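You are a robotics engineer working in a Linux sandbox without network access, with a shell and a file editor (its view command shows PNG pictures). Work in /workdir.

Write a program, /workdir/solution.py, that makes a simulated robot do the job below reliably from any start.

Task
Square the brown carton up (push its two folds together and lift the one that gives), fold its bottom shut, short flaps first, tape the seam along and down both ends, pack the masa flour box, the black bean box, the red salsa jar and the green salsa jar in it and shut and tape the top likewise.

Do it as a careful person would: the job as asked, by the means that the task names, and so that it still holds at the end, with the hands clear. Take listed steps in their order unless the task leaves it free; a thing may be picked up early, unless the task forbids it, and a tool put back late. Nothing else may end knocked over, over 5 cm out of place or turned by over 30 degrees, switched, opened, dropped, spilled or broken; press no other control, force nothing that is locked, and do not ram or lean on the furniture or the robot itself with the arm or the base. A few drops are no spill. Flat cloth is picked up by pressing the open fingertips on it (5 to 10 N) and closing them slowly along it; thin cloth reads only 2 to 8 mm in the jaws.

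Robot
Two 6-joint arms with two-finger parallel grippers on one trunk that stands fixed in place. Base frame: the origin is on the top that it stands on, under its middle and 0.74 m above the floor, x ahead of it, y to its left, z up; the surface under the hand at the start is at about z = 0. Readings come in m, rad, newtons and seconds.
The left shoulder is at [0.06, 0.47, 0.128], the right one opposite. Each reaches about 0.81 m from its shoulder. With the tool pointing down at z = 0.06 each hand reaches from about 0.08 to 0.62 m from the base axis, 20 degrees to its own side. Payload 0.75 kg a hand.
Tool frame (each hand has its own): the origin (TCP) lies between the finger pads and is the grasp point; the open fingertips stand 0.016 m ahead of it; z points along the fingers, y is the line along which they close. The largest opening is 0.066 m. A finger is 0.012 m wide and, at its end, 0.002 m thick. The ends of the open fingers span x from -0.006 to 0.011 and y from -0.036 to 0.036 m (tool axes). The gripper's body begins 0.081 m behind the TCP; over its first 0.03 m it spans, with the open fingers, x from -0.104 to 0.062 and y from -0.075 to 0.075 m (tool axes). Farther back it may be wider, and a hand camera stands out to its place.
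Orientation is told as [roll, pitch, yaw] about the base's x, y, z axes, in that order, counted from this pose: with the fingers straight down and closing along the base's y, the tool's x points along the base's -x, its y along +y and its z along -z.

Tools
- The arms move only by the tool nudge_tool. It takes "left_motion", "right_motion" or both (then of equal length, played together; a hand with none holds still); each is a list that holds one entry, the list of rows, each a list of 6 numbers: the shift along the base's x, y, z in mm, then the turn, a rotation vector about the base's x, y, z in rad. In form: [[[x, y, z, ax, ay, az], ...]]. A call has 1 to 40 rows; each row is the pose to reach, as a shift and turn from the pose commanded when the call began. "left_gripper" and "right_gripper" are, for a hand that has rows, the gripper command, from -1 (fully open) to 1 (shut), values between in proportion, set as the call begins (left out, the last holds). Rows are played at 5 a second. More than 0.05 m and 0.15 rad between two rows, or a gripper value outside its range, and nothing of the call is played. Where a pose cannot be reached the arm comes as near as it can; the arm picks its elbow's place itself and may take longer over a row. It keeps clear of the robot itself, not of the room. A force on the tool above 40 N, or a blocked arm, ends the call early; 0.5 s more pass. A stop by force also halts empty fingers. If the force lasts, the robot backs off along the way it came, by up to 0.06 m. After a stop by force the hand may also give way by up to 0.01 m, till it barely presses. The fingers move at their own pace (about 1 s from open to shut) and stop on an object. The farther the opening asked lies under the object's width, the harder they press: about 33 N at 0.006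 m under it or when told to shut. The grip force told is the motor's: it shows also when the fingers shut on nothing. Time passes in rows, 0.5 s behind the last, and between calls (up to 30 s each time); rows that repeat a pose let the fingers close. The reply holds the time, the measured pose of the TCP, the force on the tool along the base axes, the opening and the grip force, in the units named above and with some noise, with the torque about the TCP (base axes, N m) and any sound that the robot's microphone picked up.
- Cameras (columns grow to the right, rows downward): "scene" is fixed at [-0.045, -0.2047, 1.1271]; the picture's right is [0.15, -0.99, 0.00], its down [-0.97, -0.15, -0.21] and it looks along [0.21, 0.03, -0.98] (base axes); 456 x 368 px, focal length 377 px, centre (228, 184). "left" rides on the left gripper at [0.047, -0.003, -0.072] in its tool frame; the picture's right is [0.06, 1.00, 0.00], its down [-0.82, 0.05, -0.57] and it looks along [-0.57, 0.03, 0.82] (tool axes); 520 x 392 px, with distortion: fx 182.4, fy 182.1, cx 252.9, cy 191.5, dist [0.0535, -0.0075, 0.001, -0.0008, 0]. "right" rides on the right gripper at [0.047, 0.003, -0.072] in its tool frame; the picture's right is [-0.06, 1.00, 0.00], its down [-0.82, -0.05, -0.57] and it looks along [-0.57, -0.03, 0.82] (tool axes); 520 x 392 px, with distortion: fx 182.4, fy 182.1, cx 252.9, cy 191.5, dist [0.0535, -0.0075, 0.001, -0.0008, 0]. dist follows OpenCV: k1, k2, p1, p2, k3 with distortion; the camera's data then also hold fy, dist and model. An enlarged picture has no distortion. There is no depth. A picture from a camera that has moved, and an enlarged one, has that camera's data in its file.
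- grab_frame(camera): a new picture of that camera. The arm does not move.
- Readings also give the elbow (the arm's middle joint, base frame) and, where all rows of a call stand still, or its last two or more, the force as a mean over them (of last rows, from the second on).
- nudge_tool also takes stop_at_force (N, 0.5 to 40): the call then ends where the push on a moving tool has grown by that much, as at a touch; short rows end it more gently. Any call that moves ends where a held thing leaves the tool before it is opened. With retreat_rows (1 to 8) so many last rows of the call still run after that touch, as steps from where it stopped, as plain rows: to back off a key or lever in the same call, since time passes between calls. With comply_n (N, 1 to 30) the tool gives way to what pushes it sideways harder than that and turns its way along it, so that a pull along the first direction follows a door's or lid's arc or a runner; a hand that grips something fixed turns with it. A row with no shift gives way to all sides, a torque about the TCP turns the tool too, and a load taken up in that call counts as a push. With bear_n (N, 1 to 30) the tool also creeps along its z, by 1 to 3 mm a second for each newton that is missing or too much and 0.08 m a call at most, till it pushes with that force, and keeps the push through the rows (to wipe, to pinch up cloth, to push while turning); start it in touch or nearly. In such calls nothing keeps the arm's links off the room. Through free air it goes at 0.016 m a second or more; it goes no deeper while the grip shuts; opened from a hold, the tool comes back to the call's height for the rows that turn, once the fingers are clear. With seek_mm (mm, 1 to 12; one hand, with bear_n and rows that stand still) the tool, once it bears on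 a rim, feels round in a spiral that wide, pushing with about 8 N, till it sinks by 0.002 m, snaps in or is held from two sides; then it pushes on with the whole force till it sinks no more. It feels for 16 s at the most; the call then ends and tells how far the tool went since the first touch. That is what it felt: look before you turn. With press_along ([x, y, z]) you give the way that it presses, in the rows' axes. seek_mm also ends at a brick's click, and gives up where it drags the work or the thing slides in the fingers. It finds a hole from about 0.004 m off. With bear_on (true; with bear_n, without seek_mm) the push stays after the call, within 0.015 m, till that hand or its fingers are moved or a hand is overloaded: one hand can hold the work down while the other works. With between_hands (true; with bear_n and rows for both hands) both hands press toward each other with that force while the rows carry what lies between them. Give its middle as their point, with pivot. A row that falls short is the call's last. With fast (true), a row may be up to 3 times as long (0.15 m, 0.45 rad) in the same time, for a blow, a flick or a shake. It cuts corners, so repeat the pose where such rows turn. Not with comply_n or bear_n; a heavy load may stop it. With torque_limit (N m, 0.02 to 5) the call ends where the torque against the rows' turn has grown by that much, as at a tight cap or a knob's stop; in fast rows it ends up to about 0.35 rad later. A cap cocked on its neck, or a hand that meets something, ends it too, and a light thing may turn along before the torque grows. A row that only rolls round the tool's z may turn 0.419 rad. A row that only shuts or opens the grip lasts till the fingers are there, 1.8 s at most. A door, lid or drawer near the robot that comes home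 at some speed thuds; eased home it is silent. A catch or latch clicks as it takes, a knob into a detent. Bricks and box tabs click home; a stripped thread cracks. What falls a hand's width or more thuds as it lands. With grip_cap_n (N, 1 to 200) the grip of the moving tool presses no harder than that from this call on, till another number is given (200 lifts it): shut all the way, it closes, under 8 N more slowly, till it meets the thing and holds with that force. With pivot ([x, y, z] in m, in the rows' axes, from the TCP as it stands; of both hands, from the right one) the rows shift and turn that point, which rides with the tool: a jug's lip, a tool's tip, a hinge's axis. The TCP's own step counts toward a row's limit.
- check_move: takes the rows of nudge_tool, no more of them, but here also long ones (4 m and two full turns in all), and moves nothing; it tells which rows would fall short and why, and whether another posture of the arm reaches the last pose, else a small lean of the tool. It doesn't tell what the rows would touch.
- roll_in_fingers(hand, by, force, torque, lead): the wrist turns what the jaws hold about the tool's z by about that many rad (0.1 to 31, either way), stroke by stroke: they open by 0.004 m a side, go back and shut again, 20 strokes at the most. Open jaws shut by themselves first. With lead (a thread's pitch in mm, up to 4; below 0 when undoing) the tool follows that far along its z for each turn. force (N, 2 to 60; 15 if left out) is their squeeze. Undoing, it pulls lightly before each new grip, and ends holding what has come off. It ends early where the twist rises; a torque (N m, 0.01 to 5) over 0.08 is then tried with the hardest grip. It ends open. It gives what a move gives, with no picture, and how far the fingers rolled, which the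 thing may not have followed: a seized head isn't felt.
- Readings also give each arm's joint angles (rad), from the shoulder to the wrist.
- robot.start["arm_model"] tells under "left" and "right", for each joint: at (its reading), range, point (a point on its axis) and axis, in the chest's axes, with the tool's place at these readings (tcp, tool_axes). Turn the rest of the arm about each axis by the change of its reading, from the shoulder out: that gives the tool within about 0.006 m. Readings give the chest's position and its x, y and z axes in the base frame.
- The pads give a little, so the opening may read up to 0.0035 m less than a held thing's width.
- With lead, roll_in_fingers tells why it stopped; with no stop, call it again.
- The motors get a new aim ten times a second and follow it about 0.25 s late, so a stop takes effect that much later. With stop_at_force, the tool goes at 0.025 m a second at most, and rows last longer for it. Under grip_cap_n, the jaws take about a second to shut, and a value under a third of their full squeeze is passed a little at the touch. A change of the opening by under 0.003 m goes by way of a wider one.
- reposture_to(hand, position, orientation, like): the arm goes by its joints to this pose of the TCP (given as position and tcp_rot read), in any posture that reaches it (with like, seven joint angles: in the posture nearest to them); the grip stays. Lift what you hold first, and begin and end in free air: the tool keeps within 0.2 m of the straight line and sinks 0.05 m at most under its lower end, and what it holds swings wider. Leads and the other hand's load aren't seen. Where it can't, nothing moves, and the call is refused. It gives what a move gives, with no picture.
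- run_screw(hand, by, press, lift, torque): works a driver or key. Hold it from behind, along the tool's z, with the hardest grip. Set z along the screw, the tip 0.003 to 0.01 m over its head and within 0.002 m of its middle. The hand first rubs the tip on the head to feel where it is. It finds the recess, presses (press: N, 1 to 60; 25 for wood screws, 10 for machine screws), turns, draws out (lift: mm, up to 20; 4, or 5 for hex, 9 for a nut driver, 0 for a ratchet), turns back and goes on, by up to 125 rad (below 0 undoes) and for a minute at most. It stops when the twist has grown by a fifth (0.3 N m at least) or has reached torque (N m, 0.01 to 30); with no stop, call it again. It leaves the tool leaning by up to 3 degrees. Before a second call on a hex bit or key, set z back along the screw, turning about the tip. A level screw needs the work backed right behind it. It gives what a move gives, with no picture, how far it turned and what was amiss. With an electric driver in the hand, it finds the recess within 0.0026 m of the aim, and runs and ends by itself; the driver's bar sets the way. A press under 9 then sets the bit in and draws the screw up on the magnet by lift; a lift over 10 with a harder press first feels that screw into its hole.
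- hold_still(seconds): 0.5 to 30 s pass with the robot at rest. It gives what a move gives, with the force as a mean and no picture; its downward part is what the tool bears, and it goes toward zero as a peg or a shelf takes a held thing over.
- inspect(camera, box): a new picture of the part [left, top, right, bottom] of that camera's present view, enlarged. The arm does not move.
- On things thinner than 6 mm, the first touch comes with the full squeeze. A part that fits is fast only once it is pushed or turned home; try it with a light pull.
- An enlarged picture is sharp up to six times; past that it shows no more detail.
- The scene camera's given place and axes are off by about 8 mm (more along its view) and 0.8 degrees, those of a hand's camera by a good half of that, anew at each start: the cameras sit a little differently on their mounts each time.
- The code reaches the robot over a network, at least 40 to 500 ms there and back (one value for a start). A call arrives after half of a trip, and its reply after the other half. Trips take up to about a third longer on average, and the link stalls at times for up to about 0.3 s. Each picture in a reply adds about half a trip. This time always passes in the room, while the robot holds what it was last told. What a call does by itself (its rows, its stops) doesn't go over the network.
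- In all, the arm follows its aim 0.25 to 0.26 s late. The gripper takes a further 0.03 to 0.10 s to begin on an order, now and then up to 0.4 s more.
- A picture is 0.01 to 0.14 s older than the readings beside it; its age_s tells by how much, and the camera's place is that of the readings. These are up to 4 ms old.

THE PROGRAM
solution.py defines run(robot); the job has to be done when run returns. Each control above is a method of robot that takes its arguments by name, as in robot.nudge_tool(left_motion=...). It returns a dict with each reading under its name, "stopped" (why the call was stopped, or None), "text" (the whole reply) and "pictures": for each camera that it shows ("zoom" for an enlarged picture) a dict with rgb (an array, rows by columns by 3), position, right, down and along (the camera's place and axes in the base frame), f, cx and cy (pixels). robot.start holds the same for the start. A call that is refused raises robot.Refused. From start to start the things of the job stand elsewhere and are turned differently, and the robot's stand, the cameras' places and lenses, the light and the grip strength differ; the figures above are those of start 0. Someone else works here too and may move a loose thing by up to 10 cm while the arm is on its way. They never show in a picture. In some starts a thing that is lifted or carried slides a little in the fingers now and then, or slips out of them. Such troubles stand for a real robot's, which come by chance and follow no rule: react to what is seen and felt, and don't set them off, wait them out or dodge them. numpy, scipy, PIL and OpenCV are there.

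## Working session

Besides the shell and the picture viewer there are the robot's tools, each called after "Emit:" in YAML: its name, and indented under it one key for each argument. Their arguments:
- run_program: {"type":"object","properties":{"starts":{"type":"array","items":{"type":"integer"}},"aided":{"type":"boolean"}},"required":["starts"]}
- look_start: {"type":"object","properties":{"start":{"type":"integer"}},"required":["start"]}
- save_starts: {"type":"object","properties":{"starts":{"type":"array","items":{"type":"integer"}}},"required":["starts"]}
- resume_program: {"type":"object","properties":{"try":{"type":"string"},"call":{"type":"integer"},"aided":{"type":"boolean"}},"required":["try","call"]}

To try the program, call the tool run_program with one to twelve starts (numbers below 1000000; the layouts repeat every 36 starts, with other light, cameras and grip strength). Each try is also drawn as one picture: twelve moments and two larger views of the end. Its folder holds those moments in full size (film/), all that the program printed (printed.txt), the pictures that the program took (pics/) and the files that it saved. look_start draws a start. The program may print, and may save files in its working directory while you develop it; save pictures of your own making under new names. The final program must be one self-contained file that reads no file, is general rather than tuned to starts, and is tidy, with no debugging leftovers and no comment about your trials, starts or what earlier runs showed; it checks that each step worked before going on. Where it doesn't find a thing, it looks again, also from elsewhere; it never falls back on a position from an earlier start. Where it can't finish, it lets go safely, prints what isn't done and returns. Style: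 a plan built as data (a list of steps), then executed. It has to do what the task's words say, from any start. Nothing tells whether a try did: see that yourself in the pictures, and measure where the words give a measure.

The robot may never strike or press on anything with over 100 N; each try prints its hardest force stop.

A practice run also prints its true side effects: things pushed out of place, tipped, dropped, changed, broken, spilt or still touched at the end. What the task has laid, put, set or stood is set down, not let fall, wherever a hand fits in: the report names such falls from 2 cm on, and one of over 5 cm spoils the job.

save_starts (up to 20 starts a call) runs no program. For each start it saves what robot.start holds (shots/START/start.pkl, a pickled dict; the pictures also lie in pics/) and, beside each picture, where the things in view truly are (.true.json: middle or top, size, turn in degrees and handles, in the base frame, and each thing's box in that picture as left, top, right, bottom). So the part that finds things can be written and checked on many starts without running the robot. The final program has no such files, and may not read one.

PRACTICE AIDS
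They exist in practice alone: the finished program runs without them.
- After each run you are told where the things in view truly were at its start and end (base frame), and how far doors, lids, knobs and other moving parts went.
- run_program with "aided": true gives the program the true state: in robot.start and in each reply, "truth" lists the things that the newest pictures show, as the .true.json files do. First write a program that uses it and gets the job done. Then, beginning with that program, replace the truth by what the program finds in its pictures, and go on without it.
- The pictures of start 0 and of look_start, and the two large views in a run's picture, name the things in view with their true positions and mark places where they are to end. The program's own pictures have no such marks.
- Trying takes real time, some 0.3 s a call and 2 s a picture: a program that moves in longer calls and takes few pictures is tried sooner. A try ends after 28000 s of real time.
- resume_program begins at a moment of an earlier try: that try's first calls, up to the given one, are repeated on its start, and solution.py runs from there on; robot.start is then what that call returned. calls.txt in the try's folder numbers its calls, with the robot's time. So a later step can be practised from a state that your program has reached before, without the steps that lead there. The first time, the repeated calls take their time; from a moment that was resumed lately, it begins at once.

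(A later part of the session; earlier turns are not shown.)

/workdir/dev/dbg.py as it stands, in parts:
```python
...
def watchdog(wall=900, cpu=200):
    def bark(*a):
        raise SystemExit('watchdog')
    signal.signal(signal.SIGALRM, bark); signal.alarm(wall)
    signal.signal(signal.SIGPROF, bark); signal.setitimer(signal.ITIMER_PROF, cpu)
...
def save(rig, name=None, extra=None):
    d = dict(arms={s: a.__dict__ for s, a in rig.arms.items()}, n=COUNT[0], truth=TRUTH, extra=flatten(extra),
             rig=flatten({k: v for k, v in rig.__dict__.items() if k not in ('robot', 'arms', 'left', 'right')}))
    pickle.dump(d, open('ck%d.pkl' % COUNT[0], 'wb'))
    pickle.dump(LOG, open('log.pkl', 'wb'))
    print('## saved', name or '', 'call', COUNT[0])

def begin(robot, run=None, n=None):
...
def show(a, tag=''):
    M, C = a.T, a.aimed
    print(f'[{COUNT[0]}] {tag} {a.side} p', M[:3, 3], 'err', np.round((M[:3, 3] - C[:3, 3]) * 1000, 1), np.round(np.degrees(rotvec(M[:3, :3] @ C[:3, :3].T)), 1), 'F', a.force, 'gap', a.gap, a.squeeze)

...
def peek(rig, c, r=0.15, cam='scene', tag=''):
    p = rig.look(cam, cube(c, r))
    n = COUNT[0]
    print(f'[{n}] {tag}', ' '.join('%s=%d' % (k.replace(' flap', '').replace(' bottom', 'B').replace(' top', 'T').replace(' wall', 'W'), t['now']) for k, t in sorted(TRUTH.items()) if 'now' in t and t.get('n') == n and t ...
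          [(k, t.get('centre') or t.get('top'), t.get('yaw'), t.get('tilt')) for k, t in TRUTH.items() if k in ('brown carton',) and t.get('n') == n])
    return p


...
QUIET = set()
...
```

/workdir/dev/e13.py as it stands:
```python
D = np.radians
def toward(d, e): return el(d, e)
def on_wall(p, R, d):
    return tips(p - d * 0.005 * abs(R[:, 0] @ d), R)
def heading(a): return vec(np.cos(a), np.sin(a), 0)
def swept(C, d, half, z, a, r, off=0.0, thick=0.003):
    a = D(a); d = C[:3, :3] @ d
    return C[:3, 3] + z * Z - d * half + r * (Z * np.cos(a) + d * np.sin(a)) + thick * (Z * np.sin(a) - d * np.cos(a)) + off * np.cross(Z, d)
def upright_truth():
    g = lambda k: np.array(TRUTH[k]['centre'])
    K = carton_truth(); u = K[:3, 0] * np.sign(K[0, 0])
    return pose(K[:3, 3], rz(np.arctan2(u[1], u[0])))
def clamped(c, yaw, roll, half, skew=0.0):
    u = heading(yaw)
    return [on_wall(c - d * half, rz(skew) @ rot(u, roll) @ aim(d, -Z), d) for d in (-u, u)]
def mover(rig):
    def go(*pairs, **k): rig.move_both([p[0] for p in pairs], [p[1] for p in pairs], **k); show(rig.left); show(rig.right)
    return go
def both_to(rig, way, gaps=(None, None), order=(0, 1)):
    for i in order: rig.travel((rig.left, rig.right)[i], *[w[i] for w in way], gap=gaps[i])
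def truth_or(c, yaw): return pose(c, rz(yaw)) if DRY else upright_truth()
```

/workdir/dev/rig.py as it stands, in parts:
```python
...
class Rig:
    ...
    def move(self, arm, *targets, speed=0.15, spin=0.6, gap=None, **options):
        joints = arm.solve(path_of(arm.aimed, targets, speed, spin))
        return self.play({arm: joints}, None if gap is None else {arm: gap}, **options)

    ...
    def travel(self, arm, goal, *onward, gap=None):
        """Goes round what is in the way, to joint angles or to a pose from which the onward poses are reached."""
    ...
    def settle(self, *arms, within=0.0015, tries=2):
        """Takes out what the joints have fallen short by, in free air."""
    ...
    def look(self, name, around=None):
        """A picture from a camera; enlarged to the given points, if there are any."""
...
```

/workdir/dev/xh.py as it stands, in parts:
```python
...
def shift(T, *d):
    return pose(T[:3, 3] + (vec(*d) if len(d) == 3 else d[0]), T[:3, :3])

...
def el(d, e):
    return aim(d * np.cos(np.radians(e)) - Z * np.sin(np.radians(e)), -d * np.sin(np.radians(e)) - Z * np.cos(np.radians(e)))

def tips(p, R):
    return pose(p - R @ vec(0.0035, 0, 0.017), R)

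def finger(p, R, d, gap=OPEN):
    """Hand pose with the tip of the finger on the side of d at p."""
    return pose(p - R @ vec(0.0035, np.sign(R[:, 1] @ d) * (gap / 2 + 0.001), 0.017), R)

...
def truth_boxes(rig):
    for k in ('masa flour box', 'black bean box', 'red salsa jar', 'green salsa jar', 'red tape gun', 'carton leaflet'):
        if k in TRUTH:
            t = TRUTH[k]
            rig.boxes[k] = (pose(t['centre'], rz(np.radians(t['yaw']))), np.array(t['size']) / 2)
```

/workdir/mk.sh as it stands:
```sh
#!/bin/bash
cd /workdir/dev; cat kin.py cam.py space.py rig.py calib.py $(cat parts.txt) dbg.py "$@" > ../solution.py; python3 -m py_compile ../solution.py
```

```bash
cd /workdir; cat > pr.sh <<'E'
#!/bin/bash
d=$(ls -d /workdir/runs/* | tail -1); cut -c1-${2:-175} $d/printed.txt | head -${1:-40}
E
chmod +x pr.sh; ./pr.sh 32; ./mont.py last zoom 4 320 -8:
```

```text
   ~~ 154 left {'table': -9}
[155]  left p [0.2617 0.1334 0.0862] err [-0.1 -0.1 -0.3] [-0.1 -0.1 -0.2] F [-3.1  3.3  3.5] gap 0.0656 0.1
[155]  right p [ 0.219  -0.1577  0.0871] err [-0.2 -0.2  0.6] [ 0.2  0.1 -0.1] F [-1.7 -2.9  4.8] gap 0.0659 0.1
[156]  left p [0.2604 0.1102 0.0864] err [ 2.6  4.5 -0.1] [ 0.2 -0.1  0.3] F [-4.6 15.   5.3] gap 0.0656 0.2
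[156]  right p [ 0.2248 -0.1347  0.0866] err [ 1.5 -5.   0.1] [ 0.   0.2 -0.3] F [ -4.8 -17.2   8. ] gap 0.0659 0.2
[157]  left p [0.2717 0.1214 0.1712] err [ 7.6  4.8 -0.8] [0.2 0.1 1.1] F [-0.7  8.2  0.2] gap 0.0659 0.0
[157]  right p [ 0.2249 -0.1199  0.1712] err [ 2.1 -2.1 -0.8] [-0.   0.  -0.2] F [-5.6 -9.1  2.4] gap 0.0659 0.0
[158]  left p [0.2702 0.1535 0.1271] err [-0.5 -0.5  0.1] [ 0.  -0.1  0. ] F [ 4.5 -3.9 -5.6] gap 0.0657 0.1
[158]  right p [ 0.2151 -0.1546  0.1277] err [-1.1  0.6  0.7] [0.2 0.  0.1] F [ 1.9  3.7 -5.7] gap 0.0659 0.0
[159]  backT=0 backW=90 frontB=0 leftT=0 leftW=89 rightT=0 rightW=89 [('brown carton', [0.163, 0.015, 0.127], -100.0, 90)]
[160]  left p [0.264  0.1283 0.2342] err [ 1.2 -0.7 -0.3] [-0.2  0.1  0.2] F [-2.8  4.5 -2.5] gap 0.0657 0.0
[160]  right p [ 0.2178 -0.129   0.234 ] err [ 0.5 -0.1 -0.6] [-0.1  0.2  0. ] F [-1.7 -5.4 -3.7] gap 0.0659 0.0
[161]  left p [0.2539 0.0606 0.1881] err [ 3.1 -0.5  6.1] [-0.9 -0.4  0.4] F [-2.9  6.4  1.8] gap 0.0656 0.0
[161]  right p [ 0.2319 -0.0616  0.1869] err [ 2.7 -0.5  5. ] [ 0.9 -0.3 -0.4] F [-1.8 -8.1  0.9] gap 0.0659 0.1
[162]  backT=0 backW=89 frontB=0 leftB=95 leftT=0 leftW=90 rightB=97 rightT=0 rightW=90 [('brown carton', [0.163, 0.013, 0.126], -100.0, 90)]
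[163]  left p [0.2694 0.1501 0.1272] err [-0.5  1.   0.2] [-0.1 -0.3 -0.2] F [1.3 1.4 1.9] gap 0.0657 0.0
[163]  right p [ 0.2171 -0.1511  0.1276] err [ 0.  -0.8  0.6] [-0.1 -0.3  0.2] F [3.4 0.  3.6] gap 0.0659 0.1
[164]  backT=0 backW=89 frontB=0 leftB=50 leftT=0 leftW=90 rightB=51 rightT=0 rightW=90 [('brown carton', [0.162, 0.013, 0.127], -100.0, 90)]
[165]  left p [0.2688 0.1208 0.1268] err [ 4.7  4.3 -0.2] [0.1 0.  0.6] F [-4.8 12.1  4.1] gap 0.0656 0.1
[165]  right p [ 0.2237 -0.1213  0.1266] err [ 1.  -3.5 -0.4] [-0.1  0.3 -0.6] F [ -4.4 -14.9   5.1] gap 0.0659 0.0
[166]  left p [0.3611 0.0417 0.1389] err [ 6.2  3.8 -0.1] [ 0.3 -0.2  0.8] F [-6.   6.7  1.9] gap 0.0656 0.3
[166]  right p [ 0.1268 -0.0415  0.138 ] err [-3.7  0.9 -1. ] [-0.  -0.   0.9] F [-0.3 -6.4  1.8] gap 0.0659 0.0
[167]  left p [0.3812 0.0457 0.1271] err [-0.7  0.5  0.1] [-0.  -0.1  0. ] F [-9.6  5.1  2.7] gap 0.0656 0.2
[167]  right p [ 0.1043 -0.049   0.127 ] err [0.9 0.6 0. ] [ 0.1 -0.1  0.1] F [ 2.2 -1.7  2.7] gap 0.0659 0.1
[168]  backT=1 backW=88 frontB=0 leftB=50 leftT=0 leftW=91 rightB=51 rightT=0 rightW=91 [('brown carton', [0.217, 0.075, 0.127], -164.0, 90)]
[[ 0.9601 -0.2796  0.      0.24  ]
 [ 0.2796  0.9601  0.      0.002 ]
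 [ 0.      0.      1.      0.127 ]
 [ 0.      0.      0.      1.    ]]
## saved  call 168
[173]  left p [0.3874 0.0471 0.2479] err [-0.4 -1.8  1. ] [ 0.  -0.1 -0.2] F [  8.5 -10.8   4.8] gap 0.0656 0.0
[173]  right p [ 0.1532 -0.0268  0.2472] err [1.1 0.7 1.6] [-0.  -0.  -0.3] F [ 2.5 10.9  3.4] gap 0.0659 0.0
/workdir/runs/032_start0 8
```

View /workdir/tmp/m.png

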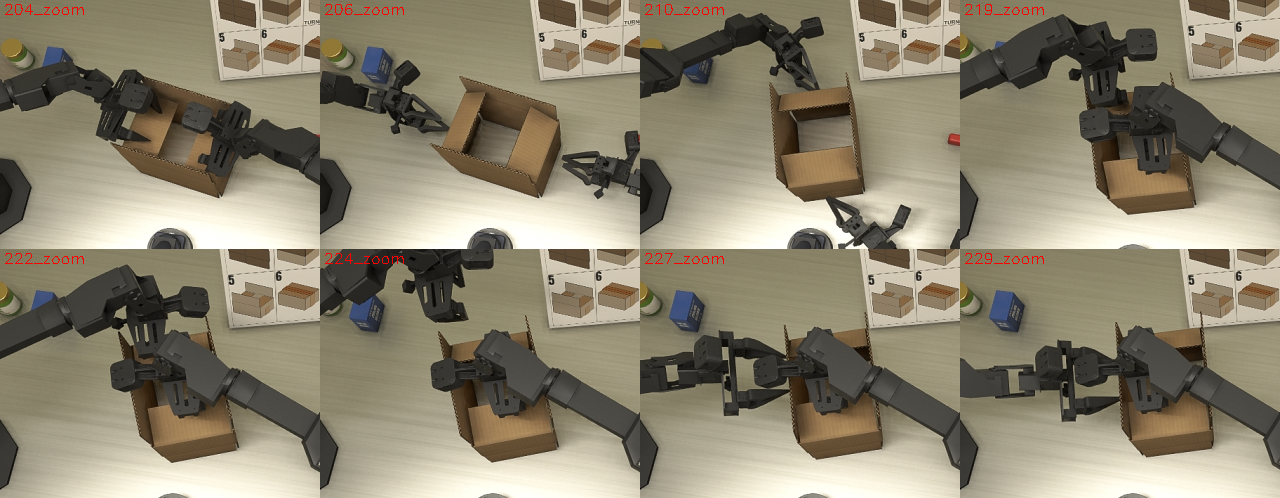

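```bash
cd /workdir/dev; cat > e15.py <<'E'
def run(robot):
    watchdog(600)
    rig, C = begin(robot, 32, 168)
    truth_boxes(rig); QUIET.add('carton')
    shut(rig, C)

def shut(rig, C):
    L, R = rig.left, rig.right; go = mover(rig); spot = C[:3, 3]
    f, s = C[:3, 0], C[:3, 1]
    def near(a, up=0): return finger(swept(C, X, 0.105, 0.046, a, 0.069, thick=0.001) - 0.02 * s + up * Z, el(s, 90), -f)
    def far(a, up=0): return finger(swept(C, -X, 0.105, 0.046, a, 0.035, thick=0.001) + 0.038 * s + up * Z, el(-s, 90), -f)
    way = [(shift(far(30, 0.04), 0.02 * f), near(40, 0.04)), (far(35), near(42)), (far(55), near(55)), (far(75, -0.002), near(70)), (far(96, -0.008), near(82)), (far(96, -0.01), near(90, -0.012))]
    both_to(rig, way)
    go(way[1]); rig.settle(L, R)
    go(*way[2:], speed=0.05); peek(rig, spot + 0.05 * Z, 0.17); rig.look('right')
    rig.move(L, far(55), shift(far(30, 0.05), 0.03 * f)); peek(rig, spot + 0.05 * Z, 0.17)
    save(rig, extra=C)
    def long(d, a, r, along, e=35, up=0): return tips(swept(C, d, 0.075, 0.05, a, r, thick=0.004) + along * f + up * Z, el(C[:3, :3] @ d, e))
    way = [long(-Y, a, 0.05, 0.015, 19) for a in np.linspace(-30, 100, 12)]
    rig.travel(L, *way)
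    rig.move(L, *way[1:7], speed=0.06); show(R); show(L); peek(rig, spot + 0.05 * Z, 0.17)
    rig.move(L, *way[7:], speed=0.06); show(R); show(L); peek(rig, spot + 0.05 * Z, 0.17)
    save(rig, extra=C)
    rig.move(R, shift(R.aimed, 0.06 * Z), shift(R.aimed, 0.1 * Z - 0.06 * s)); peek(rig, spot + 0.05 * Z, 0.17)
    rig.move(L, shift(L.aimed, -0.008 * Z))
    way = [long(Y, a, 0.05, 0.0, 25) for a in np.linspace(-30, 100, 12)]
    rig.travel(R, *way)
    rig.move(R, *way[1:], speed=0.06); show(R); show(L); peek(rig, spot + 0.05 * Z, 0.17)
    save(rig, extra=C)
E
../mk.sh xh.py e13.py e15.py; ../dry.py
```

```text
Error Trouble('the left arm cannot reach [0.377 0.078 0.271]') [(915, 'shut(rig, C)'), (926, 'rig.move(L, far(55), shift(far(30, 0.05), 0.03 * f)); peek(rig, spot + 0.05 * Z, 0.17)')]
```

Emit:
resume_program:
  try: "032_start0"
  call: 168
  aided: true

```text
start 0: the program crashed; ended at 358 s after 10 calls; force stops 0; side effects: kit carton left bottom is still touched; kit carton right bottom is still touched; picture: runs/033_start0/film.png
truly, at the start (base frame, m): masa flour box middle [0.235, 0.176, 0.038], turned 149.0 degrees; brown carton inside top [0.012, -0.191, 0.079], turned -89.0 degrees; black bean box middle [0.312, -0.132, 0.033], turned 86.0 degrees; red salsa jar middle [0.41, 0.084, 0.036], turned 130.0 degrees; green salsa jar middle [0.223, -0.033, 0.036], turned 179.0 degrees; red tape gun middle [0.328, -0.435, 0.029], turned -87.0 degrees; brown carton back top flap middle [0.147, -0.339, 0.011], turned to 0.0 degrees (shut 90.0, open 0.0); brown carton back wall middle [0.058, -0.34, 0.011], turned to 178.0 degrees (shut 90.0, open 0.0); brown carton front top flap middle [0.145, -0.189, 0.002],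 turned to 0.0 degrees (shut 90.0, open 0.0); brown carton left top flap middle [0.141, -0.159, 0.008], turned to 0.0 degrees (shut 90.0, open 0.0); brown carton back bottom flap middle [-0.031, -0.341, 0.011], turned to 0.0 degrees (shut 90.0, open 0.0); carton leaflet middle [0.603, -0.216, 0.133], turned -76.0 degrees; brown carton left wall middle [0.056, -0.16, 0.008], turned to 2.0 degrees (shut 90.0, open 0.0)
truly, at the end (base frame, m): brown carton middle [0.216, 0.077, 0.126], turned -164.0 degrees; brown carton inside top [0.237, 0.003, 0.171], turned -164.0 degrees; black bean box middle [0.423, 0.371, 0.033], turned -179.0 degrees; red salsa jar middle [0.423, 0.58, 0.036], turned -166.0 degrees; green salsa jar middle [0.437, 0.475, 0.036], turned -109.0 degrees; brown carton left bottom flap middle [0.306, 0.021, 0.169], turned to 95.7 degrees (shut 90.0, open 0.0); brown carton back bottom flap middle [0.263, -0.07, 0.215], turned to 0.0 degrees (shut 90.0, open 0.0); brown carton right bottom flap middle [0.173, -0.014, 0.169], turned to 95.9 degrees (shut 90.0, open 0.0); brown carton left wall middle [0.342, 0.033, 0.126], turned to 91.9 degrees (shut 90.0, open 0.0); brown carton back wall middle [0.263, -0.07, 0.126], turned to 88.1 degrees (shut 90.0, open 0.0); brown carton front bottom flap middle [0.216, 0.077, 0.215], turned to 0.0 degrees (shut 90.0, open 0.0); brown carton right wall middle [0.137, -0.026, 0.126], turned to 91.9 degrees (shut 90.0, open 0.0); brown carton left top flap middle [0.342, 0.033, 0.042], turned to 0.2 degrees (shut 90.0, open 0.0); brown carton back top flap middle [0.263, -0.069, 0.038], turned to 1.2 degrees (shut 90.0, open 0.0); brown carton front top flap middle [0.216, 0.076, 0.038], turned to 1.1 degrees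 (shut 90.0, open 0.0); brown carton right top flap middle [0.137, -0.026, 0.042], turned to 0.1 degrees (shut 90.0, open 0.0)
truly, parts that move: brown carton back top flap turns from 90 (shut) to 0 (open) degrees: 0 at the start, -0.1 to 1.7 on the way, 1.2 at the end; brown carton back wall turns from 90 (shut) to 0 (open) degrees: 178 at the start, 87 to 178 on the way, 88.1 at the end; brown carton front top flap turns from 90 (shut) to 0 (open) degrees: 0 at the start, 0 to 1.5 on the way, 1.1 at the end; brown carton left top flap turns from 90 (shut) to 0 (open) degrees: 0 at the start, 0 to 0.2 on the way, 0.2 at the end; brown carton back bottom flap turns from 90 (shut) to 0 (open) degrees: 0 at the start, 0 to 0 on the way, 0 at the end; brown carton left wall turns from 90 (shut) to 0 (open) degrees: 2 at the start, 2 to 93 on the way, 91.9 at the end; brown carton right wall turns from 90 (shut) to 0 (open) degrees: 82.7 at the start, 82.7 to 93 on the way, 91.9 at the end; brown carton right top flap turns from 90 (shut) to 0 (open) degrees: 0.1 at the start, 0.1 to 0.1 on the way, 0.1 at the end
[173]  left p [0.3456 0.067  0.22  ] err [ 0.2 -1.6  0.7] [ 0.2  0.1 -0.2] F [ 10.1 -12.5   5. ] gap 0.0655 0.0
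[173]  right p [ 0.2204 -0.0204  0.2427] err [0.4 0.6 0.8] [-0.1 -0.1 -0.1] F [ 4.4 15.9  5.1] gap 0.0659 0.1
   ~~ 176 left {'arm': -3}
   ~~ 176 right {'arm': -3}
[176]  left p [0.3309 0.0653 0.1867] err [0.6 1.1 9.4] [-1.2 -0.5  0.4] F [ 4.6 -5.6  5.9] gap 0.0654 0.1
[176]  right p [ 0.2426 -0.014   0.1835] err [-0.1  0.4  4.5] [ 0.7 -0.3 -0. ] F [ 4.6 14.7  5.6] gap 0.0659 0.0
[177]  backT=1 backW=88 frontT=1 leftB=95 leftT=0 leftW=91 rightB=95 rightW=91 [('brown carton', [0.216, 0.077, 0.126], -164.0, 90)]
Traceback (most recent call last):
  File "solution.py", line 915, in run
    shut(rig, C)
    ~~~~^^^^^^^^
  File "solution.py", line 926, in shut
    rig.move(L, far(55), shift(far(30, 0.05), 0.03 * f)); peek(rig, spot + 0.05 * Z, 0.17)
    ~~~~~~~~^^^^^^^^^^^^^^^^^^^^^^^^^^^^^^^^^^^^^^^^^^^^
  File "solution.py", line 403, in move
    joints = arm.solve(path_of(arm.aimed, targets, speed, spin))
  File "solution.py", line 328, in solve
    raise Trouble('the %s arm cannot reach %s' % (self.side, np.round(T[:3, 3], 3)))
<run_path>.Trouble: the left arm cannot reach [0.377 0.078 0.271]
```

```bash
cd /workdir; ./pr.sh 12; ./mont.py last zoom,right 4 320 -8:
```

```text
[173]  left p [0.3456 0.067  0.22  ] err [ 0.2 -1.6  0.7] [ 0.2  0.1 -0.2] F [ 10.1 -12.5   5. ] gap 0.0655 0.0
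[173]  right p [ 0.2204 -0.0204  0.2427] err [0.4 0.6 0.8] [-0.1 -0.1 -0.1] F [ 4.4 15.9  5.1] gap 0.0659 0.1
   ~~ 176 left {'arm': -3}
   ~~ 176 right {'arm': -3}
[176]  left p [0.3309 0.0653 0.1867] err [0.6 1.1 9.4] [-1.2 -0.5  0.4] F [ 4.6 -5.6  5.9] gap 0.0654 0.1
[176]  right p [ 0.2426 -0.014   0.1835] err [-0.1  0.4  4.5] [ 0.7 -0.3 -0. ] F [ 4.6 14.7  5.6] gap 0.0659 0.0
[177]  backT=1 backW=88 frontT=1 leftB=95 leftT=0 leftW=91 rightB=95 rightW=91 [('brown carton', [0.216, 0.077, 0.126], -164.0, 90)]
Traceback (most recent call last):
/workdir/runs/033_start0 3
```

View /workdir/tmp/m.png

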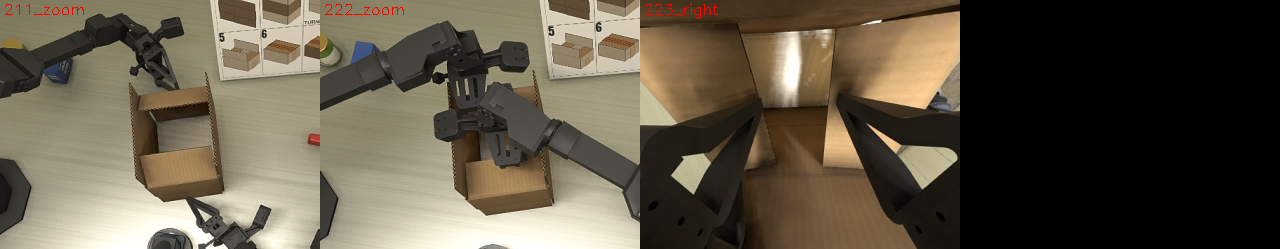

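```bash
cd /workdir; ls; cat mk.sh; wc -l dev/*.py
```

```text
__pycache__
dev
dry.py
f2.py
fitarm.py
lib.py
mk.sh
mont.py
pics
pr.sh
runs
shots
solution.py
start0
tmp
#!/bin/bash
cd /workdir/dev; cat kin.py cam.py space.py rig.py calib.py $(cat parts.txt) dbg.py "$@" > ../solution.py; python3 -m py_compile ../solution.py
  125 dev/base.py
  175 dev/calib.py
   38 dev/cam.py
  101 dev/dbg.py
   22 dev/e1.py
   11 dev/e10.py
   36 dev/e11.py
   28 dev/e12.py
   21 dev/e13.py
   51 dev/e14.py
   29 dev/e15.py
   21 dev/e16.py
   28 dev/e17.py
   28 dev/e2.py
   33 dev/e3.py
   19 dev/e4.py
   22 dev/e5.py
   24 dev/e6.py
   17 dev/e7.py
   22 dev/e8.py
   36 dev/e9.py
   26 dev/e_cal.py
   26 dev/e_cal2.py
  139 dev/kin.py
  260 dev/rig.py
   74 dev/space.py
  102 dev/xh.py
 1514 total
```

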